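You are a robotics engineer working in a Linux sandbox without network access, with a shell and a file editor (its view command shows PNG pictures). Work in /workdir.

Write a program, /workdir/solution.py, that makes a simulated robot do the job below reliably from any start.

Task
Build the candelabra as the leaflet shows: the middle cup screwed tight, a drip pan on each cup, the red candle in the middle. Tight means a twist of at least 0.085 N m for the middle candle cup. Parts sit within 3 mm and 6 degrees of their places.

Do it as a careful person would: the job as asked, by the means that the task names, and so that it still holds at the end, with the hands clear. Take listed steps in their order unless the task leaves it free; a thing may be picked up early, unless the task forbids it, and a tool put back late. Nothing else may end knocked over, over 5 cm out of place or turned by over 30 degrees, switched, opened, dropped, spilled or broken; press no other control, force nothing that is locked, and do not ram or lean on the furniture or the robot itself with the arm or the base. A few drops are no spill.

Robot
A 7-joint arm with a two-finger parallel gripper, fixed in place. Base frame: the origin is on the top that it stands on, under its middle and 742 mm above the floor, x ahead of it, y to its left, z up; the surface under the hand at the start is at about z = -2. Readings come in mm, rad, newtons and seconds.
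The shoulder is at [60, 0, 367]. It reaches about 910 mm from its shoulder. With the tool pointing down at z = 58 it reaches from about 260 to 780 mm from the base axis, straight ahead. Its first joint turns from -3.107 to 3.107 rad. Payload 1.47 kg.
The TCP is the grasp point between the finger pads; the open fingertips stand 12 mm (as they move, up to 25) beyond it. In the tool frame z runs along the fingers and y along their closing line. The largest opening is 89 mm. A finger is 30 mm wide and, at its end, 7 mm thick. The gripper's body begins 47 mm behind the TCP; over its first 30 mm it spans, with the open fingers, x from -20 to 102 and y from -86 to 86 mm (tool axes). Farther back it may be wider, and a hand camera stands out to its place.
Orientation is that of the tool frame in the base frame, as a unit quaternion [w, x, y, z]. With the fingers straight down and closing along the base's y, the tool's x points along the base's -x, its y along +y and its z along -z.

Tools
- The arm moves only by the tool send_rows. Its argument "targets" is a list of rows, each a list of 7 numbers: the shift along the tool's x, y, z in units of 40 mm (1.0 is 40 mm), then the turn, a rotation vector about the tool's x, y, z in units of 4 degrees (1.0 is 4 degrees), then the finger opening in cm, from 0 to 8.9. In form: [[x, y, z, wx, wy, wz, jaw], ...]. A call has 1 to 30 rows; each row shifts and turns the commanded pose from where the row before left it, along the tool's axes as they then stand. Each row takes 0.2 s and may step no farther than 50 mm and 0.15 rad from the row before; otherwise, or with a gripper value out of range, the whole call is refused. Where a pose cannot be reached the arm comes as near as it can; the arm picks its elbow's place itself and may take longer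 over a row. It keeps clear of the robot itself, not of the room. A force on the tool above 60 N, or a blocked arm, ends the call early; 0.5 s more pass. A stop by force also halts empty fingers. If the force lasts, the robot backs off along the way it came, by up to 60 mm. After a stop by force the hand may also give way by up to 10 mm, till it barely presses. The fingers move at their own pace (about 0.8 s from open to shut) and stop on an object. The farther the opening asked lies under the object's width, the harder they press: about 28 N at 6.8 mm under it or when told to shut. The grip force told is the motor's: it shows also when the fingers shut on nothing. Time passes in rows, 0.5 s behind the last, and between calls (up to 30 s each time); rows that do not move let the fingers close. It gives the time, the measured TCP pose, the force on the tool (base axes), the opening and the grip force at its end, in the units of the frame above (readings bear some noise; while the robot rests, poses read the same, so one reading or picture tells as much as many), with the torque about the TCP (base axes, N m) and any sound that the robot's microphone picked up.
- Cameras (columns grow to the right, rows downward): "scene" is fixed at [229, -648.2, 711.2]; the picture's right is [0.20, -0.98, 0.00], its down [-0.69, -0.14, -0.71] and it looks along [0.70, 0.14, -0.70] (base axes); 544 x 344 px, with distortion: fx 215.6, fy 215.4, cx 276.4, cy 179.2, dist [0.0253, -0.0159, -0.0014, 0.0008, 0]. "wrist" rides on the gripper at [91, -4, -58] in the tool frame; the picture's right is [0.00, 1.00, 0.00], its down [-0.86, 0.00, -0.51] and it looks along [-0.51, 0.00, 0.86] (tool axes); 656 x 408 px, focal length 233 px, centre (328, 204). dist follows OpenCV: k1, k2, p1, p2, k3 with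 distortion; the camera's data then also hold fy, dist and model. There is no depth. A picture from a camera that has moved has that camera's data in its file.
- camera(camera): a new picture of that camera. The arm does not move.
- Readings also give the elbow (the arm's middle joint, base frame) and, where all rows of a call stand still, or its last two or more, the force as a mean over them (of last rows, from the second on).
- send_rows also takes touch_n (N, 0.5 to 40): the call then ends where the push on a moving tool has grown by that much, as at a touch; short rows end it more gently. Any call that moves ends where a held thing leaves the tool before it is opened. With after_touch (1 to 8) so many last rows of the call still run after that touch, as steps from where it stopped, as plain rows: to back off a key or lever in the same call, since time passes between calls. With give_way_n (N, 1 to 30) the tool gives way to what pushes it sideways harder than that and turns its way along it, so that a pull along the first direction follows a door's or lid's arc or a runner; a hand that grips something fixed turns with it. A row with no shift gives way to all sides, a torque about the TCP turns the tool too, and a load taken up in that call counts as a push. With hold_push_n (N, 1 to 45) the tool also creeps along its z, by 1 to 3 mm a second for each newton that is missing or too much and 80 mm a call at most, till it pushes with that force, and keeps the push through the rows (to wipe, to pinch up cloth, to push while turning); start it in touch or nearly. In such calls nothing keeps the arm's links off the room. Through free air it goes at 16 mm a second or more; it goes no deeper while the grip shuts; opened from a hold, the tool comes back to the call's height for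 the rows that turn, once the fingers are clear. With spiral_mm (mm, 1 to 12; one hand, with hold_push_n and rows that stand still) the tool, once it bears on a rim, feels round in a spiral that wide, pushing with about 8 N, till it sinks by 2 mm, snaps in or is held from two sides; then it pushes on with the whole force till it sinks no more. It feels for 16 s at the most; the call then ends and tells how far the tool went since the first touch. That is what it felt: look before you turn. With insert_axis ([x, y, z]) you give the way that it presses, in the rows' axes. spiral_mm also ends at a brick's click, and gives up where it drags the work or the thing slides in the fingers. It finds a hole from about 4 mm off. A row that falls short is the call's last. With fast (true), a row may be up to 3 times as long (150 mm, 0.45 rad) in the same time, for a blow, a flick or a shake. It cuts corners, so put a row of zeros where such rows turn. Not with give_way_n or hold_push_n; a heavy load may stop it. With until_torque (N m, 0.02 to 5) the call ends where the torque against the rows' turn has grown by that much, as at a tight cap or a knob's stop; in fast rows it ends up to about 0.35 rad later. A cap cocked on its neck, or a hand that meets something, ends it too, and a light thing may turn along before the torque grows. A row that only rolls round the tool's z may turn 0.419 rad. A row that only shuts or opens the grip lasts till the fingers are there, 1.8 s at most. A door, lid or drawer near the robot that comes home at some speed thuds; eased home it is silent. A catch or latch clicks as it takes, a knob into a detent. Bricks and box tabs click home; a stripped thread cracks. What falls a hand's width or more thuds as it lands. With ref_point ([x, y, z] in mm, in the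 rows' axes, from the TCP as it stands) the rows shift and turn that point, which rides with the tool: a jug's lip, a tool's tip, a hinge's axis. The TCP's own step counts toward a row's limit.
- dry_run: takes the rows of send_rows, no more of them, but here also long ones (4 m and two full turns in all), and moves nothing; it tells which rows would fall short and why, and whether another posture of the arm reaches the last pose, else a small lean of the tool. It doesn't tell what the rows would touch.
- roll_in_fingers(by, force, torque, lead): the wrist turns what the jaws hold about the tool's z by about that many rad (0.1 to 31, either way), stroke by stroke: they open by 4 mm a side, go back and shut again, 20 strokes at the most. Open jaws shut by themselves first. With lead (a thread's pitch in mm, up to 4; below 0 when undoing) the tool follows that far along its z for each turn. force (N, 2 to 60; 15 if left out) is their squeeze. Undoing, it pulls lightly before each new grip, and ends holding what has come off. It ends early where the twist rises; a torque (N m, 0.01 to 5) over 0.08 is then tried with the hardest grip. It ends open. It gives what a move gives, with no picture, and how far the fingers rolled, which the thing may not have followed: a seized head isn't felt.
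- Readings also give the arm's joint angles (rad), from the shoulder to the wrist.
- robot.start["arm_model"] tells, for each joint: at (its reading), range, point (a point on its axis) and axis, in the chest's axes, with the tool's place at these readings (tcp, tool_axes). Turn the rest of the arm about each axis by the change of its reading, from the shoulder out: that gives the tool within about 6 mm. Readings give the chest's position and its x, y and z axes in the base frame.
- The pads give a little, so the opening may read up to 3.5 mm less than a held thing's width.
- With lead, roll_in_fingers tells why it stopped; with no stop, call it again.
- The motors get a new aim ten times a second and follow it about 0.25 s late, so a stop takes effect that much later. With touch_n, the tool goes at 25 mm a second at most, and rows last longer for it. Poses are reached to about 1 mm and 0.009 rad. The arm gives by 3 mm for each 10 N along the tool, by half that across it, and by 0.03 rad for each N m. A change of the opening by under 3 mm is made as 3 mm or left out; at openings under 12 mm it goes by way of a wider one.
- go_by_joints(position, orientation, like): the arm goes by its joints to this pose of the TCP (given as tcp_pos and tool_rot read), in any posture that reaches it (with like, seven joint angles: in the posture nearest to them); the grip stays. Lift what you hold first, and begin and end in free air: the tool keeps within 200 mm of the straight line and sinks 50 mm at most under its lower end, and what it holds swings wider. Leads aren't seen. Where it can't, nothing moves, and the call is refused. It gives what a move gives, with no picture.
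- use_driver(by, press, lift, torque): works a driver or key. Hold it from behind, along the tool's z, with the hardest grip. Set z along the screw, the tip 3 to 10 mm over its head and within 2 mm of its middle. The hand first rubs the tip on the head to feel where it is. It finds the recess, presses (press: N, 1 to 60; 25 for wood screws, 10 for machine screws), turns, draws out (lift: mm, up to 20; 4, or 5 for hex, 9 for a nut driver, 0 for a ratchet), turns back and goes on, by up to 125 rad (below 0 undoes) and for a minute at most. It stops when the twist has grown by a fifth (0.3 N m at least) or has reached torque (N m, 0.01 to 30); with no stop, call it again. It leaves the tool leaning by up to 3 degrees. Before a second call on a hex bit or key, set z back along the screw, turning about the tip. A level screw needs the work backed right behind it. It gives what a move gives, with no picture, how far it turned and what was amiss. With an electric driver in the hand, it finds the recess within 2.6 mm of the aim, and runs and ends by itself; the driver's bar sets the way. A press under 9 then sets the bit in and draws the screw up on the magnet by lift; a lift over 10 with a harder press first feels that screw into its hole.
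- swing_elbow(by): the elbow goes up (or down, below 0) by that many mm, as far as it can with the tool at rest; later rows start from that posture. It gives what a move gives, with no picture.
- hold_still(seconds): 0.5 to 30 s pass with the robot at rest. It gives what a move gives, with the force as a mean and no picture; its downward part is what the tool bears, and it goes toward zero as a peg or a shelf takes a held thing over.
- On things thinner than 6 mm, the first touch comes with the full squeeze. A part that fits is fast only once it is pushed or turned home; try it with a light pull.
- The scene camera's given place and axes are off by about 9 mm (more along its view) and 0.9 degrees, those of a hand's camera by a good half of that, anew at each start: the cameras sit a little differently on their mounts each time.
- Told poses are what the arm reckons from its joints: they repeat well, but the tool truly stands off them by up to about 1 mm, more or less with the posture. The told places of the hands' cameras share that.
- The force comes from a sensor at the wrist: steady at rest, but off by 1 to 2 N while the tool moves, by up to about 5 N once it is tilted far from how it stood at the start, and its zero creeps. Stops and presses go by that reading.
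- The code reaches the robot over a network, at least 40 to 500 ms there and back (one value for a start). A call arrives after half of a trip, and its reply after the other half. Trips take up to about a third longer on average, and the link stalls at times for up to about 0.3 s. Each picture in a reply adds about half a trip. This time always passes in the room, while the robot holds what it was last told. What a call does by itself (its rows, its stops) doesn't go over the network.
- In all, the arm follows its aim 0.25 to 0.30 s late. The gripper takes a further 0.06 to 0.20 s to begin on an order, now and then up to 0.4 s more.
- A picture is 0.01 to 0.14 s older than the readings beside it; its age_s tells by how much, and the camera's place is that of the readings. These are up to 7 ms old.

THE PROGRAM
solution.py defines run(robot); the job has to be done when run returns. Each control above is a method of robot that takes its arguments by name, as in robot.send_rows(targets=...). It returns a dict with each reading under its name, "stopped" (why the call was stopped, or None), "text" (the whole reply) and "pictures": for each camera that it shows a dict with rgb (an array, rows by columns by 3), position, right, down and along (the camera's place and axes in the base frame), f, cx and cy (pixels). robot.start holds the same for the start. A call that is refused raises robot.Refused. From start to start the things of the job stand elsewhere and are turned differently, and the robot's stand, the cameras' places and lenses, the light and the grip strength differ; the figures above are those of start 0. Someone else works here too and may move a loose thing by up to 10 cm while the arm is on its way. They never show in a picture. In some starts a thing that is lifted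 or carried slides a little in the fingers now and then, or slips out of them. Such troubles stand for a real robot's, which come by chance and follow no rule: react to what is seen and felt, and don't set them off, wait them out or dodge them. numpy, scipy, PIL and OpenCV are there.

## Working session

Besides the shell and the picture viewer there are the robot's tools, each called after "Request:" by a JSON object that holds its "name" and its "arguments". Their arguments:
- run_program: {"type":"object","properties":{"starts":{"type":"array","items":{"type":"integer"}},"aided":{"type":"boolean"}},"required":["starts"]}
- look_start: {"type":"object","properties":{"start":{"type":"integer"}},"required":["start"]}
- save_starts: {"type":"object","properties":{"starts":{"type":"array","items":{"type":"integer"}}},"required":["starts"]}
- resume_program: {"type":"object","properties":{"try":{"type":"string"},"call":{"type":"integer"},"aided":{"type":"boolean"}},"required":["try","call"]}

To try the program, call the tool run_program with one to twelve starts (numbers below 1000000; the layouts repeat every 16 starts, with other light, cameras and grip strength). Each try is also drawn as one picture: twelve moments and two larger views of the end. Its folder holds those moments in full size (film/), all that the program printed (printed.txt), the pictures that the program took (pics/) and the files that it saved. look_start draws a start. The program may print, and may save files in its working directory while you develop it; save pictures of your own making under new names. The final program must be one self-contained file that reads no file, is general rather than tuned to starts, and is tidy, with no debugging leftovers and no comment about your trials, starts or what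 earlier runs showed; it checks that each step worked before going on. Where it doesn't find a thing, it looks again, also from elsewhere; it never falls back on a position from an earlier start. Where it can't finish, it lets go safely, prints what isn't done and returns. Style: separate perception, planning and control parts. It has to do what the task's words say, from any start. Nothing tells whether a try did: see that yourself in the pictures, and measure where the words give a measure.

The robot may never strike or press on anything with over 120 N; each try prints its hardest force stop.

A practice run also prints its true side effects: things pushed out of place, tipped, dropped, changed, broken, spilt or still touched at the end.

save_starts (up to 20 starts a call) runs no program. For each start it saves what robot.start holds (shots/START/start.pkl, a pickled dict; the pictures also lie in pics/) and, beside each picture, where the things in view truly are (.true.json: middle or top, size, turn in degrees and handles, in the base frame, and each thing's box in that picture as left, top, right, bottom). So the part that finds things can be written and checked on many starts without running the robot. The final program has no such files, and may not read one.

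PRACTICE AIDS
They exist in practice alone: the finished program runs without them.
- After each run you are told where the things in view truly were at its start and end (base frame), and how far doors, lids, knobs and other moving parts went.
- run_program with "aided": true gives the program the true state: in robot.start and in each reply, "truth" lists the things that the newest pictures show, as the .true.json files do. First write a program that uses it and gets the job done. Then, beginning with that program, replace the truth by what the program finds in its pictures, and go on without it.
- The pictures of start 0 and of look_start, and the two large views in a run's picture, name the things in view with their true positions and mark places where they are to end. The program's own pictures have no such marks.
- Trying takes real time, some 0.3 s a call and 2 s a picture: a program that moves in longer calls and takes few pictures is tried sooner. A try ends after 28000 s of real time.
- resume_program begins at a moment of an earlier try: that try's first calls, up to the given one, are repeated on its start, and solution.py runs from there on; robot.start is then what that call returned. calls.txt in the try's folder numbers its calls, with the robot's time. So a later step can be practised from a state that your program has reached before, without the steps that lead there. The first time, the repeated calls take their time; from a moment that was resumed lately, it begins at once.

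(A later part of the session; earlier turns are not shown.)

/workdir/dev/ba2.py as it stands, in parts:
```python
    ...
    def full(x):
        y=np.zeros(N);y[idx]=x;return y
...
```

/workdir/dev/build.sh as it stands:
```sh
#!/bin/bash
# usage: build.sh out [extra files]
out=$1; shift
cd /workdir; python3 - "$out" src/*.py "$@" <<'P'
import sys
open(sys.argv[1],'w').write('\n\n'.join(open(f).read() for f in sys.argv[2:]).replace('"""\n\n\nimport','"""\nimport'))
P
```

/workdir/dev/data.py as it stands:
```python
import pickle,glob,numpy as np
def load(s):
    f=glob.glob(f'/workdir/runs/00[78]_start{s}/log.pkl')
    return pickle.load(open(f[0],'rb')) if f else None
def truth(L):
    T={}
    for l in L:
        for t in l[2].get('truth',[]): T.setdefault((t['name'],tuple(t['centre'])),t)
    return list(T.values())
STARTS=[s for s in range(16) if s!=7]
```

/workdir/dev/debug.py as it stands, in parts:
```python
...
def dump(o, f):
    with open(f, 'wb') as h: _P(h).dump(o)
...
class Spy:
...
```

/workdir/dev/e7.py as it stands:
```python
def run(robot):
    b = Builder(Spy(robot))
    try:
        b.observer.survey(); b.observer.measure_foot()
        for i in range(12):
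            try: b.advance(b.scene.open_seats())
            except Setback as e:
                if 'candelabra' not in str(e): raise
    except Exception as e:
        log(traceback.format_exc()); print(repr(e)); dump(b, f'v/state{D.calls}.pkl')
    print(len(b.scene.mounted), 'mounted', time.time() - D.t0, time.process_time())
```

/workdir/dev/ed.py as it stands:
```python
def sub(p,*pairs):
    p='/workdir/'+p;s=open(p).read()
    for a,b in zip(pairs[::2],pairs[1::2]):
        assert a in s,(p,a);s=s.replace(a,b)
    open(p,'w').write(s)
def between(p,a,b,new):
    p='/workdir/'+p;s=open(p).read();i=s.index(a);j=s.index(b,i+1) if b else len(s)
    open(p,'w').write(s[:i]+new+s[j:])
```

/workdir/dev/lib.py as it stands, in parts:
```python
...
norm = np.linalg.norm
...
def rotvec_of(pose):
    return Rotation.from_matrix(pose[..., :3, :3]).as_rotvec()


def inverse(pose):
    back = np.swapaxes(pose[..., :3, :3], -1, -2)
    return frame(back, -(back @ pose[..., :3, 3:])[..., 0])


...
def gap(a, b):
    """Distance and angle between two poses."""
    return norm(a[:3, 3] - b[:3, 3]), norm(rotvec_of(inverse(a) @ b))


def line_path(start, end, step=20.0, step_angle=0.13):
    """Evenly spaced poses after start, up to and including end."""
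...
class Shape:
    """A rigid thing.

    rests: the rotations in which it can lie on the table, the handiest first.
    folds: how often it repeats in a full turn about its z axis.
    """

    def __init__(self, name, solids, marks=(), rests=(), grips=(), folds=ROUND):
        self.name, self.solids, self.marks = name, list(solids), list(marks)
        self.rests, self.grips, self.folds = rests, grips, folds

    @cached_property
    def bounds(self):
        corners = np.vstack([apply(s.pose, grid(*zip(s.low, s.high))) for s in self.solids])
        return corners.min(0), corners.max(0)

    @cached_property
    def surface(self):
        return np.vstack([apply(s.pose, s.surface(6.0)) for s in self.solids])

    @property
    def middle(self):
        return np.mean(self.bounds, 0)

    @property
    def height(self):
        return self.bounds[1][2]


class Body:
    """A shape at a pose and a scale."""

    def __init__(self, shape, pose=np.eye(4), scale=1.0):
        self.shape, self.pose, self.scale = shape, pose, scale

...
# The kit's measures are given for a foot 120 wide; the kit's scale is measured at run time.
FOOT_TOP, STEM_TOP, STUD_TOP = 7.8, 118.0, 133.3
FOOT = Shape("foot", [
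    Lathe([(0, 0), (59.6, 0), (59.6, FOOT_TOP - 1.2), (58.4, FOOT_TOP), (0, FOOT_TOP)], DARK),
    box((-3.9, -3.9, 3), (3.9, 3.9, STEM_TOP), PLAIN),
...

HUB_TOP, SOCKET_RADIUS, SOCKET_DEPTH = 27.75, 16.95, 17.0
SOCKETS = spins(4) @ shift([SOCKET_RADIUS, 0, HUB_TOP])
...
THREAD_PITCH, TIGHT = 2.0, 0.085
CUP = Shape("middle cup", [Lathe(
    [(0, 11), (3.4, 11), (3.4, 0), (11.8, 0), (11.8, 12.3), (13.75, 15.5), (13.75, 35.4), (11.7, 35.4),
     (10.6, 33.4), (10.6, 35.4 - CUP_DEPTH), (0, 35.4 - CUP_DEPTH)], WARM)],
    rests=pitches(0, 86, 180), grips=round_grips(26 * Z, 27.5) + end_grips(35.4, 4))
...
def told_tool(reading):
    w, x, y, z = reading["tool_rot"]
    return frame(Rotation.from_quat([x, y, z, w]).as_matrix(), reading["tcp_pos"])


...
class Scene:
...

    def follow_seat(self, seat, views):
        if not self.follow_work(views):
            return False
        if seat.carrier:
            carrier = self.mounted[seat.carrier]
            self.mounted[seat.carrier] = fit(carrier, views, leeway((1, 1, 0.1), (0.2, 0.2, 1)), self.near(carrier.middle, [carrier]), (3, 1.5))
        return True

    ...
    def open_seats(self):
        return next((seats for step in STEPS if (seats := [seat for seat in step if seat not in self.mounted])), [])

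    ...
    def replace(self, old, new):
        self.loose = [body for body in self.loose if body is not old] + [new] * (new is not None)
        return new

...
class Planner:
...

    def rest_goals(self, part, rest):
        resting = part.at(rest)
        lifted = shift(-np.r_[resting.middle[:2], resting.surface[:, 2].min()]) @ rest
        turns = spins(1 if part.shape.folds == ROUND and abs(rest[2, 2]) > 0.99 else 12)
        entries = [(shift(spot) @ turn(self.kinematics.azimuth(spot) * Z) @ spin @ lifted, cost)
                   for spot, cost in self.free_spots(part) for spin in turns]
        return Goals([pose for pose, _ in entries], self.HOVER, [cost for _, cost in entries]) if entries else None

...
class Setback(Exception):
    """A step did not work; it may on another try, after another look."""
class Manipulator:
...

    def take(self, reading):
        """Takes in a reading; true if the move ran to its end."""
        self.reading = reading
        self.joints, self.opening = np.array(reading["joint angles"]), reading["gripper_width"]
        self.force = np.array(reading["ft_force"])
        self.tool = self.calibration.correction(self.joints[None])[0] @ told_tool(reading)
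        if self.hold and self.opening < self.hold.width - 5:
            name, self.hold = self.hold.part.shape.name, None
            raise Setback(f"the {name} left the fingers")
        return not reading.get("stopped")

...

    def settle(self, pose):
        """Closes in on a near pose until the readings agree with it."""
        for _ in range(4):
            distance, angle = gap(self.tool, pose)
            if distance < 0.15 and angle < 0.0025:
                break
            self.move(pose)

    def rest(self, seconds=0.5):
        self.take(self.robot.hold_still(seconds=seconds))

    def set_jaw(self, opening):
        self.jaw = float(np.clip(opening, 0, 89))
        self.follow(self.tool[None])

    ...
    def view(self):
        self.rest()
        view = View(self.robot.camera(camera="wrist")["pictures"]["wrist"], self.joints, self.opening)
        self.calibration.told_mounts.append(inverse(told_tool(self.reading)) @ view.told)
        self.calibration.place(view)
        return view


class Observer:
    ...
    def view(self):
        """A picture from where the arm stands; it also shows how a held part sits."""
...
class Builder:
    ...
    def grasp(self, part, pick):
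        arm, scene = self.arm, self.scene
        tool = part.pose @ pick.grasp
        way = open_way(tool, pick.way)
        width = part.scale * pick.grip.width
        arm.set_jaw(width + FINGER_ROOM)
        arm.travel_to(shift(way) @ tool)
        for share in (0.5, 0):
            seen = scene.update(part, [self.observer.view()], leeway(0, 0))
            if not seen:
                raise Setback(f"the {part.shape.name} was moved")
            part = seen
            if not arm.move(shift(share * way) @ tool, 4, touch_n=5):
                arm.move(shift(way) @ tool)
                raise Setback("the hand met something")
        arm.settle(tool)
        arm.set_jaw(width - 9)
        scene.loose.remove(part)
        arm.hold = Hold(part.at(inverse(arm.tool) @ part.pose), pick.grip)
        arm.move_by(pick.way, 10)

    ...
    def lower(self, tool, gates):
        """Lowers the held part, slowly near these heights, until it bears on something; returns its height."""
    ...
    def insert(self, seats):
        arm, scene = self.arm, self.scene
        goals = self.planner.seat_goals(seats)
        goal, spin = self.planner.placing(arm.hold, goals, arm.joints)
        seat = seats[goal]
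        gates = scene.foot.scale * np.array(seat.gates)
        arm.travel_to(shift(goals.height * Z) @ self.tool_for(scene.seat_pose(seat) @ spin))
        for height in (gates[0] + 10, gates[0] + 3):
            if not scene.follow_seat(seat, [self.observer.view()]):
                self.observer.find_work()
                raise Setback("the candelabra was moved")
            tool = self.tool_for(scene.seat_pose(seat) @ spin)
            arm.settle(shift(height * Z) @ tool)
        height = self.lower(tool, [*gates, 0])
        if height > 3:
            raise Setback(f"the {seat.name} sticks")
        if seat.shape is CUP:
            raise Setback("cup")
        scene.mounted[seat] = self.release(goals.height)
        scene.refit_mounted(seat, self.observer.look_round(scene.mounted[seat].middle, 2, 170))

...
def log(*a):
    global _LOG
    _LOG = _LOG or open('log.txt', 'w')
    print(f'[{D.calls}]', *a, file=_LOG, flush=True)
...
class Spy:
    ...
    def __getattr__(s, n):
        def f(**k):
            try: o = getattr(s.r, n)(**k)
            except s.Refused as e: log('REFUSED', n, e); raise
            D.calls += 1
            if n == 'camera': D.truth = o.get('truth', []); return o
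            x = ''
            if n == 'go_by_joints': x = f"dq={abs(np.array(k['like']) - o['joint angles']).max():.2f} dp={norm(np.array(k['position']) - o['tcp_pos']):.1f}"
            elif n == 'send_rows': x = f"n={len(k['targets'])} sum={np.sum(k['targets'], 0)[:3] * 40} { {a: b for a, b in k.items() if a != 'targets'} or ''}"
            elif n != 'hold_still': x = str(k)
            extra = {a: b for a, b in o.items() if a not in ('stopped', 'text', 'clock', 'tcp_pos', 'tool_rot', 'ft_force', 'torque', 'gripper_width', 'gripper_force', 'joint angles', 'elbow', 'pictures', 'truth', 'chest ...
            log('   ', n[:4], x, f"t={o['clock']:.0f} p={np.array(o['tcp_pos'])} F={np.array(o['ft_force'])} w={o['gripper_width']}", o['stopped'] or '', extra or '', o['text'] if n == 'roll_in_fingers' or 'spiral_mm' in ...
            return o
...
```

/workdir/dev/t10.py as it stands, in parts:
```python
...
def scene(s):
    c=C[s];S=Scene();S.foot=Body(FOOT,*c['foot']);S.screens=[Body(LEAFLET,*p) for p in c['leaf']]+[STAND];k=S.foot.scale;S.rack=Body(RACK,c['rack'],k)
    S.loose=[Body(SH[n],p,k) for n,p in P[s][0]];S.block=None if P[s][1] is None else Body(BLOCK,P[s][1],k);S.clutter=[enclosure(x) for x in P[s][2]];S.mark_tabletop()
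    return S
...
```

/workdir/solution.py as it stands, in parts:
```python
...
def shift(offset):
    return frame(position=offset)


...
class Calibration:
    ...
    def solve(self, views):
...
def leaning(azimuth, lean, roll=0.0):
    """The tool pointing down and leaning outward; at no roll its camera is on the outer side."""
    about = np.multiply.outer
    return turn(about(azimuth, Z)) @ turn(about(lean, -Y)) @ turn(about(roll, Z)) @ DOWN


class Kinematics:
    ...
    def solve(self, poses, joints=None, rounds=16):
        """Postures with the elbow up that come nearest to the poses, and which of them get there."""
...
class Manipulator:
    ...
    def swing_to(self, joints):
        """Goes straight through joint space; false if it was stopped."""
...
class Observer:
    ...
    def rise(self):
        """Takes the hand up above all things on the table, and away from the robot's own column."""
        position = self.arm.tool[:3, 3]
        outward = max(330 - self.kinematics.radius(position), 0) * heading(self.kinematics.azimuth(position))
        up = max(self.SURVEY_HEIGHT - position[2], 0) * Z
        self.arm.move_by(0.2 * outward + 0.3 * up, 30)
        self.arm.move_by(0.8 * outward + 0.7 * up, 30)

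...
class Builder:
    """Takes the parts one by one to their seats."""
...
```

```bash
cd /workdir; grep -v "hold  \|view" runs/010_start3/log.txt | cut -c1-250 | tail -62
```

```text
[73] follow_work [[v21]] -> True <foot [498.67 128.88  62.84] s=1.036 tilt=0.0 yaw=-27.2 | candelabra foot err=[-0.33 -0.12 -0.16] tilt=0 yaw=60.0> 
[73] set_foot [<foot [498.87 128.89  63.06] s=1.038 tilt=0.0 yaw=-30.7 | candelabra foot err=[-0.13 -0.11  0.06] tilt=0 yaw=60.0>] -> None <foot [498.87 128.89  63.06] s=1.038 tilt=0.0 yaw=-30.7 | candelabra foot err=[-0.13 -0.11  0.06] tilt=0 yaw=60
[73] === advance [[column]] real=99 cpu=34
[74]     send n=1 sum=[0. 0. 0.]  t=138 p=[495.9 137.1 174.7] F=[-0.9  0.4 -0.3] w=89.0  {'mean force': [-0.86, 0.49, -0.34], "joints allow a turn about the tool's z of": [5.236, -2.094]} 
[75]     go_b dq=0.02 dp=0.4 t=140 p=[505.6 232.7 104.4] F=[-0.5 -0.3 -0.3] w=89.0   
[77] update [<column [505.44 248.37  14.66] s=1.038 tilt=0.2 yaw=-29.8 | wooden column err=[ 0.44  0.37 -0.34] tilt=0 yaw=-97.0> [v22] ~] -> <column [505.68 248.39  14.9 ] s=1.038 tilt=0.1 yaw=-29.8 | wooden column err=[ 0.68  0.39 -0.1 ] tilt=0 yaw=
[78]     go_b dq=0.01 dp=0.5 t=145 p=[492.1 256.5 103.9] F=[-0.3  0.2  0.3] w=89.0   
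[80] update [<column [505.68 248.39  14.9 ] s=1.038 tilt=0.1 yaw=-29.8 | wooden column err=[ 0.68  0.39 -0.1 ] tilt=0 yaw=-97.0> [v22 v23] ~] -> <column [505.55 248.46  15.19] s=1.038 tilt=0.1 yaw=-29.8 | wooden column err=[0.55 0.46 0.19] tilt=0 yaw
[80] pick  -> Pick(cost=1.6 grip=[ 0.  0. 22.] z=[ 0.43 -0.25 -0.87] x=[ 0.75 -0.43  0.5 ] way=[ 0.  0. 60.] seat)  cpu=1.3
[81]     send n=1 sum=[0. 0. 0.]  t=150 p=[492.1 256.5 103.9] F=[-0.4  0.1  0.3] w=51.8  {'mean force': [-0.31, 0.09, 0.26], "joints allow a turn about the tool's z of": [2.618, -4.887]} 
[82]     go_b dq=0.01 dp=0.6 t=151 p=[492.3 257.9 116.7] F=[-0.2 -0.1  0.1] w=51.8   
[83]     go_b dq=0.03 dp=1.0 t=153 p=[496.5 247.8 116. ] F=[-0.3  0.1  0.8] w=51.8   
[84]     go_b dq=0.06 dp=0.6 t=154 p=[497.4 248.6  91. ] F=[-0.6  0.3  0.9] w=51.8   
[86] update [<column [505.55 248.46  15.19] s=1.038 tilt=0.1 yaw=29.1 | wooden column err=[0.55 0.46 0.19] tilt=0 yaw=-97.0> [v24] ~] -> <column [505.55 248.46  15.19] s=1.038 tilt=0.1 yaw=29.1 | wooden column err=[0.55 0.46 0.19] tilt=0 yaw=-97.0>  
[87]     send n=8 sum=[-15.06   0.15  25.73] {'touch_n': 5} t=158 p=[496.3 248.6  61.5] F=[-0.3  0.3  0.6] w=51.8  {"joints allow a turn about the tool's z of": [4.363, -5.76]} 
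[89] update [<column [505.55 248.46  15.19] s=1.038 tilt=0.1 yaw=29.1 | wooden column err=[0.55 0.46 0.19] tilt=0 yaw=-97.0> [v25] ~] -> <column [505.55 248.46  15.19] s=1.038 tilt=0.1 yaw=29.1 | wooden column err=[0.55 0.46 0.19] tilt=0 yaw=-97.0>  
[90]     send n=8 sum=[-14.35   0.04  26.6 ] {'touch_n': 5} t=162 p=[497.4 249.4  32.2] F=[-0.3 -0.1  0.8] w=51.8  {"joints allow a turn about the tool's z of": [4.538, -5.76]} 
[91]     send n=1 sum=[-0.7   0.8   0.42]  t=163 p=[496.7 247.6  30.8] F=[-0.5  0.2  0.7] w=51.8  {"joints allow a turn about the tool's z of": [4.538, -5.76]} 
[92]     send n=1 sum=[ 0.58 -1.01 -0.46]  t=164 p=[497.5 249.   32.1] F=[-0.6  0.3  0.6] w=51.8  {"joints allow a turn about the tool's z of": [4.538, -5.76]} 
[93]     send n=1 sum=[-0.74  0.4   0.28]  t=165 p=[496.1 248.8  30.9] F=[-0.6  0.1  0.7] w=51.8  {"joints allow a turn about the tool's z of": [4.538, -5.76]} 
[94]     send n=1 sum=[ 1.07  0.18 -0.06]  t=166 p=[497.9 248.3  32. ] F=[-0.5  0.2  0.3] w=51.8  {"joints allow a turn about the tool's z of": [4.538, -5.76]} 
[95]     send n=1 sum=[0. 0. 0.]  t=168 p=[497.9 248.   31.7] F=[-0.4  0.5  0.4] w=34.6  {'mean force': [-0.35, 0.34, 0.39], "joints allow a turn about the tool's z of": [4.538, -5.76]} 
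[96]     send n=6 sum=[ 29.79  -0.2  -52.08]  t=170 p=[496.9 248.2  91.8] F=[-0.4  0.1  0.5] w=34.6  {"joints allow a turn about the tool's z of": [5.236, -6.283]} 
[96] grasp [<column [505.55 248.46  15.19] s=1.038 tilt=0.1 yaw=29.1 | wooden column err=[0.55 0.46 0.19] tilt=0 yaw=-97.0> Pick(cost=1.6 grip=[ 0.  0. 22.] z=[ 0.43 -0.25 -0.87] x=[ 0.75 -0.43  0.5 ] way=[ 0.  0. 60.] seat)] -> None  
[97]     go_b dq=0.01 dp=0.4 t=172 p=[496.8 248.5 241.6] F=[-0.3  0.1  0.5] w=34.6   
[98]     go_b dq=0.06 dp=0.2 t=174 p=[477.6 167.5 172. ] F=[ 0.1 -0.3  0. ] w=34.6   
[99]     go_b dq=0.07 dp=0.3 t=176 p=[494.8 122.2 241.7] F=[ 0.7 -0.6  0.5] w=34.6   
[100]     go_b dq=0.08 dp=0.2 t=177 p=[495.1 122.1 200.3] F=[ 0.2 -0.9  0.6] w=34.6   
[102] hold 0.79 moved [ 1.15 -0.    0.24] deg [-0.07  0.21 -0.01] <column [499.54 129.49 184.42] s=1.038 tilt=0.3 yaw=89.1 | wooden column err=[0.54 0.49 0.42] tilt=0 yaw=-37.0>
[102] follow_work [[v26]] -> True <foot [499.01 129.18  63.06] s=1.038 tilt=0.0 yaw=-30.7 | candelabra foot err=[0.01 0.18 0.06] tilt=0 yaw=60.0> 
[102] follow_seat [column [v26]] -> True P[499.01 129.18   2.  ] 
[103]     send n=2 sum=[-10.84  -0.07  17.76]  t=180 p=[494.2 121.3 179.1] F=[ 0.4 -0.7  0.6] w=34.6  {"joints allow a turn about the tool's z of": [4.887, -1.222]} 
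[104]     send n=1 sum=[ 0.85  0.23 -0.42]  t=181 p=[495.  122.1 180. ] F=[ 0.6 -0.6  0.3] w=34.6  {"joints allow a turn about the tool's z of": [4.887, -1.222]} 
[105]     send n=1 sum=[-0.54 -0.05 -0.18]  t=182 p=[494.8 122.3 180. ] F=[ 0.4 -0.7  0.6] w=34.6  {"joints allow a turn about the tool's z of": [4.887, -1.222]} 
[106]     send n=1 sum=[-0.61  0.22 -0.22]  t=183 p=[495.4 121.1 179.8] F=[ 0.5 -0.3  0.3] w=34.6  {"joints allow a turn about the tool's z of": [4.887, -1.222]} 
[108] hold 0.78 moved [ 0.15  0.   -0.09] deg [-0.04  0.   -0.02] <column [499.7  128.92 164.01] s=1.038 tilt=0.2 yaw=89.1 | wooden column err=[ 0.7  -0.08  1.01] tilt=0 yaw=-37.0>
[108] follow_work [[v27]] -> True <foot [498.84 129.03  63.06] s=1.038 tilt=0.0 yaw=-30.7 | candelabra foot err=[-0.16  0.03  0.06] tilt=0 yaw=60.0> 
[108] follow_seat [column [v27]] -> True P[498.84 129.03   2.  ] 
[109]     send n=1 sum=[-3.78 -0.91  5.98]  t=186 p=[493.7 121.3 172.9] F=[ 1.  -0.7  0.3] w=34.6  {"joints allow a turn about the tool's z of": [4.887, -1.047]} 
[110]     send n=1 sum=[0.33 0.61 0.38]  t=187 p=[494.7 121.1 172.1] F=[ 0.8 -0.9  0.4] w=34.6  {"joints allow a turn about the tool's z of": [4.887, -1.222]} 
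[111]     send n=1 sum=[ 0.43 -0.35 -0.48]  t=188 p=[494.6 121.2 173.1] F=[ 0.5 -0.6  0.5] w=34.6  {"joints allow a turn about the tool's z of": [4.887, -1.047]} 
[112]     send n=1 sum=[-0.1  -0.21  0.37]  t=189 p=[494.3 122.2 173.2] F=[ 0.6 -0.6  0.2] w=34.6  {"joints allow a turn about the tool's z of": [4.887, -1.222]} 
[113]     send n=30 sum=[-27.17   0.66  46.4 ] {'touch_n': 3.0} t=195 p=[493.9 121.3 119. ] F=[ 0.7 -0.4  0.2] w=34.6  {"joints allow a turn about the tool's z of": [5.236, -0.873]} 
[114]     send n=30 sum=[-40.92   0.15  71.72] {'touch_n': 3.0} t=200 p=[494.4 121.3  47.2] F=[ 1.2 -0.4  0.5] w=34.6 stopped in row 20: the force on the tool changed by as much as was asked; the commanded pose now lies on the row's line, as far alon
[114] lower [P[494.42 121.43  39.52] [130.21 114.34 0]] -> 7.71  
[114] insert SETBACK the column sticks
[114] Traceback (most recent call last):
  File "solution.py", line 2219, in run
    try: b.advance(b.scene.open_seats())
         ~~~~~~~~~^^^^^^^^^^^^^^^^^^^^^^
  File "solution.py", line 2210, in _advance
    return _f(s, *a)
  File "solution.py", line 2113, in advance
    self.insert(seats)
    ~~~~~~~~~~~^^^^^^^
  File "solution.py", line 2186, in w
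    try: r = _f(s, *a, **k)
             ~~^^^^^^^^^^^^
  File "solution.py", line 2095, in insert
    raise Setback(f"the {seat.name} sticks")
<run_path>.Setback: the column sticks
```

```bash
cd /workdir; grep "stopped in" runs/010_start3/log.txt | cut -c120-600; grep -h "cpu=\|REFUS\|find_work\|search" runs/010_start[37]/log.txt | cut -c1-120; cat > dev/e8.py <<'E'
def run(robot):
    b = Builder(Spy(robot)); a = b.arm
    b.observer.rise()
    a.swing_to(a.kinematics.solve((shift([560, 200, 250]) @ leaning(0.4, 0.))[None])[0][0])
    R = []
    def s(tag, rows, **k):
        o = robot.send_rows(targets=[[float(x) / 40 for x in r[:3]] + [0, 0, 0, 8.9] for r in rows], **k); R.append((tag, np.sum(rows, 0), o))
    def h(tag): R.append((tag, np.zeros(3), robot.hold_still(seconds=.5)))
    h('h'); h('h')
    for i in range(4): s('zero', [[0, 0, 0]])
    for i in range(14): s('x.1', [[.1, 0, 0]])
    for i in range(6): s('y1', [[0, 1, 0]]); h('h')
    for i in range(6): s('z+-5', [[0, 0, 5 * (-1) ** i]])
    for i in range(6): s('z+-5,0', [[0, 0, 5 * (-1) ** i], [0, 0, 0], [0, 0, 0], [0, 0, 0]])
    for i in range(6): s('slowz', [[0, 0, .5]] * 6, touch_n=3)
    for i in range(6): s('give', [[0, 0, .5]] * 6, give_way_n=2)
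    for i in range(8): s('x.01', [[.01, 0, 0]])
    for t in (.5, .8, 1.2, 1.6):
        for v in (.5, 4): s(f'touch{t},{v}', [[0, 0, v]] * 10 + [[0, 0, -v]] * 10, touch_n=t)
    pickle.dump(R, open('R.pkl', 'wb'))
E
dev/build.sh solution.py dev/debug.py dev/e8.py
```

```text
topped in row 20: the force on the tool changed by as much as was asked; the commanded pose now lies on the row's line, as far along as the tool got {"joints allow a turn about the tool's z of": [6.283, -0.524], 'stopped in row 20': "the force on the tool changed by as much as was asked; the commanded pose now lies on the row's line, as far along as the tool got"} 
[39] search  -> [[ 89.05 396.34  49.8 ] [ 34.05 416.34  97.8 ] [ 89.05 396.34  49.8 ] [ 39.05 346.34  33.8 ] [274.05 476
[53] find_work [[v13 v14 v15]] -> True  
[73] === advance [[column]] real=99 cpu=34
[80] pick  -> Pick(cost=1.6 grip=[ 0.  0. 22.] z=[ 0.43 -0.25 -0.87] x=[ 0.75 -0.43  0.5 ] way=[ 0.  0. 60.] seat)  cpu=
[38] search  -> [[823.36 461.64  80.37] [848.36 541.64   0.37] [888.36 511.64  16.37] [823.36 466.64  72.37] [848.36 386
[57] === advance [[column]] real=79 cpu=28
[64] pick  -> Pick(cost=1.8 grip=[ 0.  0. 22.] z=[-0.35  0.35 -0.87] x=[ 0.61 -0.61 -0.5 ] way=[ 0.  0. 60.] seat)  cpu=
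```

Request:
{"name": "run_program", "arguments": {"starts": [3], "aided": true}}

```text
start 3: the program ran to its end; ended at 120 s after 75 calls; force stops 0; side effects: none; picture: runs/011_start3/film.png
truly, at the start (base frame, mm): candelabra foot middle [509.0, 61.0, 63.0], turned 60.0 degrees; wooden column middle [505.0, 248.0, 15.0], turned -97.0 degrees; brass hub middle [713.0, 90.0, 8.0], turned 77.0 degrees; candle arm middle [725.0, -167.0, 29.0], turned 94.0 degrees; candle arm middle [573.0, -90.0, 25.0], turned 178.0 degrees; candle arm middle [829.0, 45.0, 25.0], turned -62.0 degrees; candle arm middle [582.0, -175.0, 25.0], turned 133.0 degrees; flanged wooden collar middle [393.0, 414.0, 9.0], turned -15.0 degrees; drip pan middle [360.0, 0.0, 1.0], turned -121.0 degrees; green candle middle [244.0, 143.0, 54.0], turned 58.0 degrees; drip pan middle [421.0, 265.0, 1.0], turned 137.0 degrees; green candle middle [282.0, 118.0, 54.0], turned -125.0 degrees; drip pan middle [342.0, 351.0, 1.0], turned 80.0 degrees; green candle middle [166.0, 194.0, 54.0], turned 29.0 degrees; drip pan middle [361.0, 186.0, 1.0], turned -96.0 degrees; green candle middle [321.0, 93.0, 54.0], turned 80.0 degrees
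truly, at the end (base frame, mm): candelabra foot middle [509.0, 61.0, 63.0], turned 60.0 degrees; wooden column middle [505.0, 248.0, 15.0], turned -97.0 degrees; brass hub middle [713.0, 90.0, 8.0], turned 77.0 degrees; candle arm middle [725.0, -167.0, 29.0], turned 94.0 degrees; candle arm middle [573.0, -90.0, 25.0], turned 178.0 degrees; candle arm middle [829.0, 45.0, 25.0], turned -62.0 degrees; candle arm middle [582.0, -175.0, 25.0], turned 133.0 degrees; flanged wooden collar middle [393.0, 414.0, 9.0], turned -15.0 degrees; drip pan middle [360.0, 0.0, 1.0], turned -121.0 degrees; green candle middle [244.0, 143.0, 54.0], turned 58.0 degrees; drip pan middle [421.0, 265.0, 1.0], turned 137.0 degrees; green candle middle [282.0, 118.0, 54.0], turned -125.0 degrees; drip pan middle [342.0, 351.0, 1.0], turned 80.0 degrees; green candle middle [166.0, 194.0, 54.0], turned 29.0 degrees; drip pan middle [361.0, 186.0, 1.0], turned -96.0 degrees; green candle middle [321.0, 93.0, 54.0], turned 80.0 degrees
```

```bash
cd /workdir/dev; python3 - <<'E'
from tools import *
R=pickle.load(open('../runs/011_start3/R.pkl','rb'));T0=shift([560, 200, 250]) @ leaning(0.4, 0.);c=np.zeros(3);q0=np.array(R[0][2]['joint angles'])
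for tag,d,o in R:
    c+=d;T=inverse(T0)@told_tool(o);print(tag,(T[:3,3]-c).round(1),(1000*rotvec_of(T)).round().astype(int),(1000*(o['joint angles']-q0)).round().astype(int),(o['stopped'] or '')[:20])
print(R[8][2]['text'][:900])
E
```

```text
h [-0.1 -0.   0. ] [ 2  2 -1] [0 0 0 0 0 0 0] 
h [-0.2  0.   0. ] [ 2  2 -1] [0 0 0 0 0 0 0] 
zero [-0.2  0.   0. ] [ 2  2 -1] [0 0 0 0 0 0 0] 
zero [-0.2 -0.1  0. ] [ 2  2 -1] [0 0 0 0 0 0 0] 
zero [-0.2 -0.1  0.1] [ 2  2 -1] [0 0 0 0 0 0 0] 
zero [-0.2 -0.1  0. ] [ 2  2 -1] [0 0 0 0 0 0 0] 
x.1 [-0.3 -0.1  0. ] [ 2  2 -1] [0 0 0 0 0 0 0] 
x.1 [-0.4  0.   0. ] [ 2  2 -1] [0 0 0 0 0 0 0] 
x.1 [-0.5  0.   0. ] [ 2  2 -1] [0 0 0 0 0 0 0] 
x.1 [-0.6  0.   0. ] [ 2  2 -1] [0 0 0 0 0 0 0] 
x.1 [0.2 0.1 0.2] [ 2  2 -1] [ 0  3  0 -5  0  1  0] 
x.1 [0.2 0.1 0.1] [ 2  2 -1] [ 0  3  0 -5  0  1  0] 
x.1 [ 0.1 -0.   0.1] [ 2  2 -1] [ 0  3  0 -5  0  1  0] 
x.1 [-0.1  0.1  0.1] [ 2  2 -1] [ 0  3  0 -5  0  1  0] 
x.1 [-0.1  0.1  0.1] [ 2  2 -1] [ 0  3  0 -5  0  1  0] 
x.1 [-0.2 -0.   0.1] [ 2  2 -1] [ 0  3  0 -5  0  1  0] 
x.1 [-0.4  0.1  0.1] [ 2  2 -1] [ 0  3  0 -5  0  1  0] 
x.1 [-0.5  0.1  0.1] [ 2  2 -1] [ 0  3  0 -5  0  1  0] 
x.1 [-0.5 -0.   0.1] [ 2  2 -1] [ 0  3  0 -5  0  1  0] 
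x.1 [-0.6 -0.   0.1] [ 2  2 -1] [ 0  3  0 -5  0  1  0] 
y1 [0.3 0.1 0.3] [ 2  2 -1] [-2  7 -1 -9  0  1 -2] 
h [0.2 0.  0.1] [ 2  2 -1] [-2  5 -1 -9  0  1 -2] 
y1 [ 0.2 -0.   0.1] [ 2  2 -1] [-4  5 -1 -9  1  1 -4] 
h [ 0.2 -0.1  0.1] [ 2  2 -1] [-4  5 -1 -9  1  1 -4] 
y1 [0.3 0.1 0. ] [ 2  2 -1] [-6  5 -1 -9  1  1 -5] 
h [ 0.3 -0.1  0. ] [ 2  2 -1] [-4  5 -1 -9  1  1 -5] 
y1 [0.3 0.3 0.3] [ 2  2 -1] [-6  7 -3 -9  1  1 -7] 
h [0.2 0.1 0.3] [ 2  2 -1] [-6  7 -1 -9  1  1 -7] 
y1 [0.2 0.1 0.3] [ 2  2 -1] [ -7   7  -3  -9   1   1 -11] 
h [ 0.3 -0.   0.3] [ 2  2 -1] [-7  7 -3 -9  1  1 -9] 
y1 [0.3 0.2 0.5] [ 2  2 -1] [ -9   7  -3  -9   1   1 -12] 
h [ 0.3 -0.1  0.5] [ 2  2 -1] [ -9   7  -3  -9   1   1 -12] 
z+-5 [ 0.3 -0.2  0. ] [ 2  2 -1] [ -9  12  -3  -3   1 -11 -12] 
z+-5 [-0.  -0.2  0.6] [ 2  2 -1] [ -9   5  -3  -9   1   1 -11] 
z+-5 [ 0.1  0.2 -0.2] [ 2  2 -1] [ -9  10  -1  -2   1 -11 -12] 
z+-5 [-0.1 -0.1 -0.5] [ 2  2 -1] [ -9   3  -1  -7   1   1 -11] 
z+-5 [ 0.2 -0.1  0.3] [ 2  2 -1] [-11  12  -1  -3   1 -11 -11] 
z+-5 [-0.  -0.2  0.1] [ 2  2 -1] [-11   5  -1  -9   1   1 -11] 
z+-5,0 [ 0.1 -0.   0.1] [ 2  2 -1] [-11  12  -1  -2   1 -11 -11] 
z+-5,0 [-0.3  0.   0.3] [ 2  2 -1] [-11   5  -1  -7   0   1 -11] 
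z+-5,0 [ 0.2 -0.1  0.4] [ 2  2 -1] [-11  12   0  -2   1 -11 -11] 
z+-5,0 [-0.1 -0.1  0.1] [ 2  2 -1] [-11   5   0  -9   0   1 -11] 
z+-5,0 [ 0.1 -0.   0. ] [ 2  2 -1] [-11  12   0  -2   0 -11 -11] 
z+-5,0 [-0.3 -0.2  0.1] [ 2  2 -1] [-13   3   0  -7   0   1 -11] 
slowz [-0.3 -0.2  0.6] [ 2  2 -1] [-13   8   0  -2   0  -7 -11] 
slowz [-0.2 -0.3  0.5] [ 2  2 -1] [-13  12   2   0   0 -14 -11] 
slowz [ 0.2 -0.2  0.5] [ 2  2 -1] [-13  17   2   4   0 -21 -11] 
slowz [-0.1 -0.  -0.5] [ 2  2 -1] [-13  19   2   5   0 -26 -11] 
slowz [-0.2 -0.3  0. ] [ 2  2 -1] [-13  24   2  11   1 -35 -11] 
slowz [-0.1 -0.3  0. ] [ 2  2 -1] [-13  29   2  12   1 -42 -11] 
give [-0.2 -0.4  0.1] [ 2  2 -1] [-13  33   2  16   1 -51 -11] 
give [-0.  -0.2  0.6] [ 2  0 -1] [-14  38   2  19   1 -60 -11] 
give [-0.2 -0.3 -0.1] [ 2  2 -1] [-14  42   4  23   1 -65 -11] 
give [-0.2 -0.3  0.2] [ 2  2 -1] [-14  45   4  26   1 -74 -11] 
give [-0.4 -0.5  0.3] [ 2  2 -1] [-14  50   4  30   1 -81 -11] 
give [-0.1 -0.3 -0.5] [ 2  2 -1] [-14  54   4  32   1 -86 -11] 
x.01 [-0.3 -0.4  0.6] [ 2  2 -1] [-14  56   4  32   1 -89 -11] 
x.01 [-0.3 -0.4  0.5] [ 2  2 -1] [-14  56   4  32   1 -89 -11] 
x.01 [-0.3 -0.4  0.5] [ 2  2 -1] [-14  56   4  32   1 -89 -11] 
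x.01 [-0.3 -0.4  0.5] [ 2  2 -1] [-14  56   4  32   1 -89 -11] 
x.01 [-0.3 -0.4  0.5] [ 2  2 -1] [-14  56   4  32   1 -89 -11] 
x.01 [-0.3 -0.4  0.5] [ 2  2 -1] [-14  56   4  32   1 -89 -11] 
x.01 [-0.4 -0.4  0.5] [ 2  2 -1] [-14  56   4  32   1 -89 -11] 
x.01 [-0.4 -0.4  0.5] [ 2  2 -1] [-14  56   4  32   1 -89 -11] 
touch0.5,0.5 [-0.2 -0.3  4.4] [ 2  2 -1] [-14  63   4  35   1 -98 -12] stopped in row 14: t
touch0.5,4 [-1.  -0.4 16.4] [ 2  0 -1] [ -16   80    6   47    3 -128  -12] stopped in row 5: th
touch0.8,0.5 [-0.7 -0.4 16.4] [ 2  2 -1] [ -16   82    7   46    1 -129  -12] 
touch0.8,4 [-0.2 -0.  16.4] [ 2  2 -1] [ -21   82   11   44    0 -128  -11] 
touch1.2,0.5 [-0.2  0.1 16.5] [ 2  2 -1] [ -21   82   11   44    0 -128  -11] 
touch1.2,4 [-0.4  0.2 16.1] [ 2  2 -1] [ -25   82   16   46   -2 -128   -9] 
touch1.6,0.5 [-0.5  0.3 15.8] [ 2  2 -1] [ -27   80   16   46   -2 -126   -9] 
touch1.6,4 [-0.5  0.1 16. ] [ 2  2 -1] [ -30   80   20   46   -6 -128   -7] 
clock: 15.6
tcp_pos: [559.8, 199.9, 250.0]
tool_rot: [-0.001, 0.98, 0.199, 0.001]
ft_force: [-0.3, 0.1, -0.3]
torque: [-0.02, -0.04, 0.0]
gripper_width: 89.0
gripper_force: 0.0
joint angles: [0.414, 0.304, -0.037, 1.883, 0.016, 0.955, -0.033]
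elbow: [186.9, 54.0, 630.9]
joints allow a turn about the tool's z of: [3.142, -3.142]
chest position: [0.1, 0.2, 366.9]
chest axes: [[1.0, 0.0, 0.0], [0.0, 1.0, 0.0], [0.0, 0.0, 1.0]]
```

```bash
cd /workdir
cd dev; python3 - <<'E'
from ed import *
sub('src/22_parts.py',"FOOT_TOP, STEM_TOP, STUD_TOP = 7.8, 118.0, 133.3","FOOT_RIM, FOOT_TOP, STEM_TOP, STUD_TOP = 7.8, 15.0, 118.0, 133.3",
"(59.6, FOOT_TOP - 1.2), (58.4, FOOT_TOP), (0, FOOT_TOP)","(59.6, FOOT_RIM - 1.2), (58.4, FOOT_RIM), (17, FOOT_TOP), (0, FOOT_TOP)","27.75, 16.95, 17.0","27.75, 16.95, 26.5")
sub('src/34_search.py',"FOOT_TOP","FOOT_RIM")
between('src/50_manipulator.py',"    def settle","    def rest","")
between('src/50_manipulator.py',"    def follow","    def rest",'''    def send(self, poses, **options):
        """Sends told poses as rows; after a stop the aim is the point of their line that the tool got to."""
        line = np.concatenate([[self.told_aim], poses])
        steps = inverse(line[:-1]) @ poses
        rows = np.c_[steps[:, :3, 3] / 40, np.degrees(rotvec_of(steps)) / 4, np.full(len(steps), self.jaw / 10)]
        reading = self.robot.send_rows(targets=rows.tolist(), **options)
        if not reading.get("stopped"):
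            return self.take(reading, poses[-1])
        passed = np.concatenate([line_path(a, b, 0.25) for a, b in zip(line, poses)])
        return self.take(reading, passed[norm(passed[:, :3, 3] - reading["tcp_pos"], axis=1).argmin()])

    def follow(self, poses, **options):
        """Goes through the poses, one in each row; false if it was stopped on the way."""
        poses = inverse(self.correction) @ poses
        return all(self.send(poses[first:first + 30], **options) for first in range(0, len(poses), 30))

    def move(self, pose, step=15.0, **options):
        return self.follow(line_path(self.aim, pose, step), **options)

    def move_by(self, offset, step=15.0, **options):
        return self.move(shift(offset) @ self.aim, step, **options)

''')
sub('src/50_manipulator.py',"def take(self, reading):","def take(self, reading, aim=None):","""        self.tool = self.calibration.correction(self.joints[None])[0] @ told_tool(reading)
""","""        self.told = told_tool(reading)
        self.told_aim = aim if aim is not None and np.less(gap(aim, self.told), (4, 0.03)).all() else self.told
""","""    @property
    def held(self):""","""    @property
    def correction(self):
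        return self.calibration.correction(self.joints[None])[0]

    @property
    def tool(self):
        return self.correction @ self.told

    @property
    def aim(self):
        return self.correction @ self.told_aim

    @property
    def held(self):""","seconds=seconds))","seconds=seconds), self.told_aim)","self.follow(self.tool[None])","self.follow(self.aim[None])","inverse(told_tool(self.reading))","inverse(self.told)")
sub('src/54_builder.py',"        arm.settle(tool)\n","","arm.settle(","arm.move(","""        if height > 3:
""","""        if height > 2 and seat.shape is not CUP:
            axis = -arm.tool[2, :3]
            arm.follow(arm.aim[None], hold_push_n=4, spiral_mm=2.5, insert_axis=axis.tolist())
            arm.told_aim = arm.told
            height = self.lower(shift((arm.tool - tool)[:3, 3] * [1, 1, 0]) @ tool, [*gates, 0])
        if height > 2 and seat.shape is not CUP:
""","""            raise Setback("cup")
""","""            for _ in range(3):
                arm.hold, hold = None, arm.hold or hold
                arm.take(arm.robot.roll_in_fingers(by=31, force=20, torque=0.12, lead=THREAD_PITCH))
                self.observer.view()
            arm.hold = hold
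            arm.jaw = 50
""")
sub('dev/debug.py',"if a not in (","if a[:4] not in ('join', 'mean', 'stop') and a not in (","o['stopped'] or ''","(o['stopped'] or '').replace('the force on the tool changed by as much as was asked; the commanded pose now lies on the row', 'TOUCH')[:150]")
sub('dev/e7.py',"range(12)","range(24)","            try: b.adv","            if not b.scene.open_seats(): break\n            try: b.adv")
E
cd ..; dev/build.sh dev/lib.py dev/debug.py; dev/build.sh solution.py dev/debug.py dev/e7.py; python3 -c "import solution"
```

```text
(no output)
```

Request:
{"name": "run_program", "arguments": {"starts": [3,7,11], "aided": true}}

```text
start 3: the program ran to its end; ended at 504 s after 279 calls; force stops 0; side effects: candle arm3 is still touched; picture: runs/012_start3/film.png
truly, at the start (base frame, mm): candelabra foot middle [509.0, 61.0, 63.0], turned 60.0 degrees; wooden column middle [505.0, 248.0, 15.0], turned -97.0 degrees; brass hub middle [713.0, 90.0, 8.0], turned 77.0 degrees; candle arm middle [725.0, -167.0, 29.0], turned 94.0 degrees; candle arm middle [573.0, -90.0, 25.0], turned 178.0 degrees; candle arm middle [829.0, 45.0, 25.0], turned -62.0 degrees; candle arm middle [582.0, -175.0, 25.0], turned 133.0 degrees; flanged wooden collar middle [393.0, 414.0, 9.0], turned -15.0 degrees; drip pan middle [360.0, 0.0, 1.0], turned -121.0 degrees; green candle middle [244.0, 143.0, 54.0], turned 58.0 degrees; drip pan middle [421.0, 265.0, 1.0], turned 137.0 degrees; green candle middle [282.0, 118.0, 54.0], turned -125.0 degrees; drip pan middle [342.0, 351.0, 1.0], turned 80.0 degrees; green candle middle [166.0, 194.0, 54.0], turned 29.0 degrees; drip pan middle [361.0, 186.0, 1.0], turned -96.0 degrees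; green candle middle [321.0, 93.0, 54.0], turned 80.0 degrees
truly, at the end (base frame, mm): candelabra foot middle [503.0, 61.0, 63.0], turned 59.0 degrees; wooden column middle [503.0, 61.0, 31.0], turned 169.0 degrees; brass hub middle [503.0, 61.0, 67.0], turned 149.0 degrees; candle arm middle [535.0, 112.0, 85.0], turned 59.0 degrees; candle arm middle [573.0, -90.0, 25.0], turned 178.0 degrees; candle arm middle [555.0, 29.0, 82.0], turned -31.0 degrees; candle arm middle [455.0, 90.0, 115.0], turned 149.0 degrees; flanged wooden collar middle [393.0, 414.0, 9.0], turned -15.0 degrees; drip pan middle [360.0, 0.0, 1.0], turned -121.0 degrees; green candle middle [244.0, 143.0, 54.0], turned 58.0 degrees; drip pan middle [421.0, 265.0, 1.0], turned 137.0 degrees; green candle middle [282.0, 118.0, 54.0], turned -125.0 degrees; drip pan middle [342.0, 351.0, 1.0], turned 80.0 degrees; green candle middle [166.0, 194.0, 54.0], turned 29.0 degrees; drip pan middle [361.0, 186.0, 1.0], turned -96.0 degrees; green candle middle [321.0, 93.0, 54.0], turned 80.0 degrees
Setback('the third arm sticks')
4 mounted 369.7000072002411 45.309750205

start 7: the program ran to its end; ended at 494 s after 266 calls; force stops 0; side effects: candle arm3 is still touched; picture: runs/012_start7/film.png
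truly, at the start (base frame, mm): candelabra foot middle [389.0, 87.0, 61.0], turned -34.0 degrees; wooden column middle [568.0, -151.0, 14.0], turned 153.0 degrees; brass hub middle [545.0, -8.0, 7.0], turned -34.0 degrees; candle arm middle [351.0, -19.0, 24.0], turned 138.0 degrees; candle arm middle [366.0, -376.0, 24.0], turned -114.0 degrees; candle arm middle [186.0, -156.0, 24.0], turned -23.0 degrees; candle arm middle [291.0, -117.0, 33.0], turned -129.0 degrees; flanged wooden collar middle [589.0, -94.0, 7.0], turned -115.0 degrees; drip pan middle [684.0, 1.0, 0.0], turned 3.0 degrees; green candle middle [567.0, 245.0, 52.0], turned 150.0 degrees; drip pan middle [793.0, 182.0, 0.0], turned 13.0 degrees; green candle middle [608.0, 265.0, 52.0], turned -54.0 degrees; drip pan middle [762.0, 291.0, 0.0], turned -125.0 degrees; green candle middle [649.0, 285.0, 52.0], turned -45.0 degrees; drip pan middle [625.0, 144.0, 0.0], turned -162.0 degrees; green candle middle [485.0, 205.0, 52.0], turned -107.0 degrees
truly, at the end (base frame, mm): candelabra foot middle [383.0, 85.0, 61.0], turned -34.0 degrees; wooden column middle [383.0, 85.0, 29.0], turned -170.0 degrees; brass hub middle [382.0, 86.0, 65.0], turned 56.0 degrees; candle arm middle [332.0, 118.0, 82.0], turned 146.0 degrees; candle arm middle [349.0, 35.0, 81.0], turned -124.0 degrees; candle arm middle [186.0, -156.0, 24.0], turned -23.0 degrees; candle arm middle [433.0, 51.0, 98.0], turned -34.0 degrees; flanged wooden collar middle [589.0, -94.0, 7.0], turned -115.0 degrees; drip pan middle [684.0, 1.0, 0.0], turned 3.0 degrees; green candle middle [567.0, 245.0, 52.0], turned 150.0 degrees; drip pan middle [793.0, 182.0, 0.0], turned 13.0 degrees; green candle middle [608.0, 265.0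, 52.0], turned -54.0 degrees; drip pan middle [762.0, 291.0, 0.0], turned -125.0 degrees; green candle middle [649.0, 285.0, 52.0], turned -45.0 degrees; drip pan middle [625.0, 144.0, 0.0], turned -162.0 degrees; green candle middle [485.0, 205.0, 52.0], turned -107.0 degrees
Setback('the fourth arm sticks')
4 mounted 421.04244470596313 44.044590708

start 11: the program ran to its end; ended at 1247 s after 763 calls; force stops 0; side effects: none; picture: runs/012_start11/film.png
truly, at the start (base frame, mm): candelabra foot middle [455.0, -108.0, 68.0], turned -135.0 degrees; wooden column middle [624.0, -30.0, 20.0], turned 140.0 degrees; brass hub middle [558.0, 27.0, 14.0], turned 150.0 degrees; candle arm middle [716.0, -230.0, 33.0], turned 175.0 degrees; candle arm middle [826.0, -216.0, 30.0], turned 121.0 degrees; candle arm middle [692.0, -373.0, 30.0], turned -174.0 degrees; candle arm middle [540.0, -376.0, 30.0], turned 95.0 degrees; flanged wooden collar middle [499.0, -297.0, 14.0], turned 161.0 degrees; drip pan middle [413.0, 52.0, 7.0], turned -5.0 degrees; green candle middle [292.0, 25.0, 59.0], turned 105.0 degrees; drip pan middle [454.0, 219.0, 7.0], turned 124.0 degrees; green candle middle [236.0, 97.0, 59.0], turned 180.0 degrees; drip pan middle [389.0, 270.0, 7.0], turned -79.0 degrees; green candle middle [208.0, 133.0, 59.0], turned -37.0 degrees; drip pan middle [450.0, 136.0, 7.0], turned 20.0 degrees; green candle middle [319.0, -11.0, 59.0], turned -118.0 degrees
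truly, at the end (base frame, mm): candelabra foot middle [452.0, -107.0, 68.0], turned -136.0 degrees; wooden column middle [453.0, -107.0, 36.0], turned 35.0 degrees; brass hub middle [452.0, -107.0, 71.0], turned -136.0 degrees; candle arm middle [495.0, -65.0, 87.0], turned 44.0 degrees; candle arm middle [410.0, -64.0, 87.0], turned 134.0 degrees; candle arm middle [409.0, -148.0, 89.0], turned -136.0 degrees; candle arm middle [495.0, -149.0, 89.0], turned -46.0 degrees; flanged wooden collar middle [453.0, -107.0, 109.0], turned 149.0 degrees; drip pan middle [520.0, -41.0, 118.0], turned -15.0 degrees; green candle middle [387.0, -39.0, 151.0], turned 99.0 degrees; drip pan middle [453.0, -107.0, 162.0], turned 108.0 degrees; green candle middle [386.0, -170.0, 155.0], turned -150.0 degrees; drip pan middle [517.0, -171.0, 121.0], turned -134.0 degrees; green candle middle [518.0, -171.0, 155.0], turned -96.0 degrees; drip pan middle [386.0, -170.0, 122.0], turned -30.0 degrees; green candle middle [519.0, -40.0, 151.0], turned 164.0 degrees
18 mounted 1000.0681505203247 57.586411561
```

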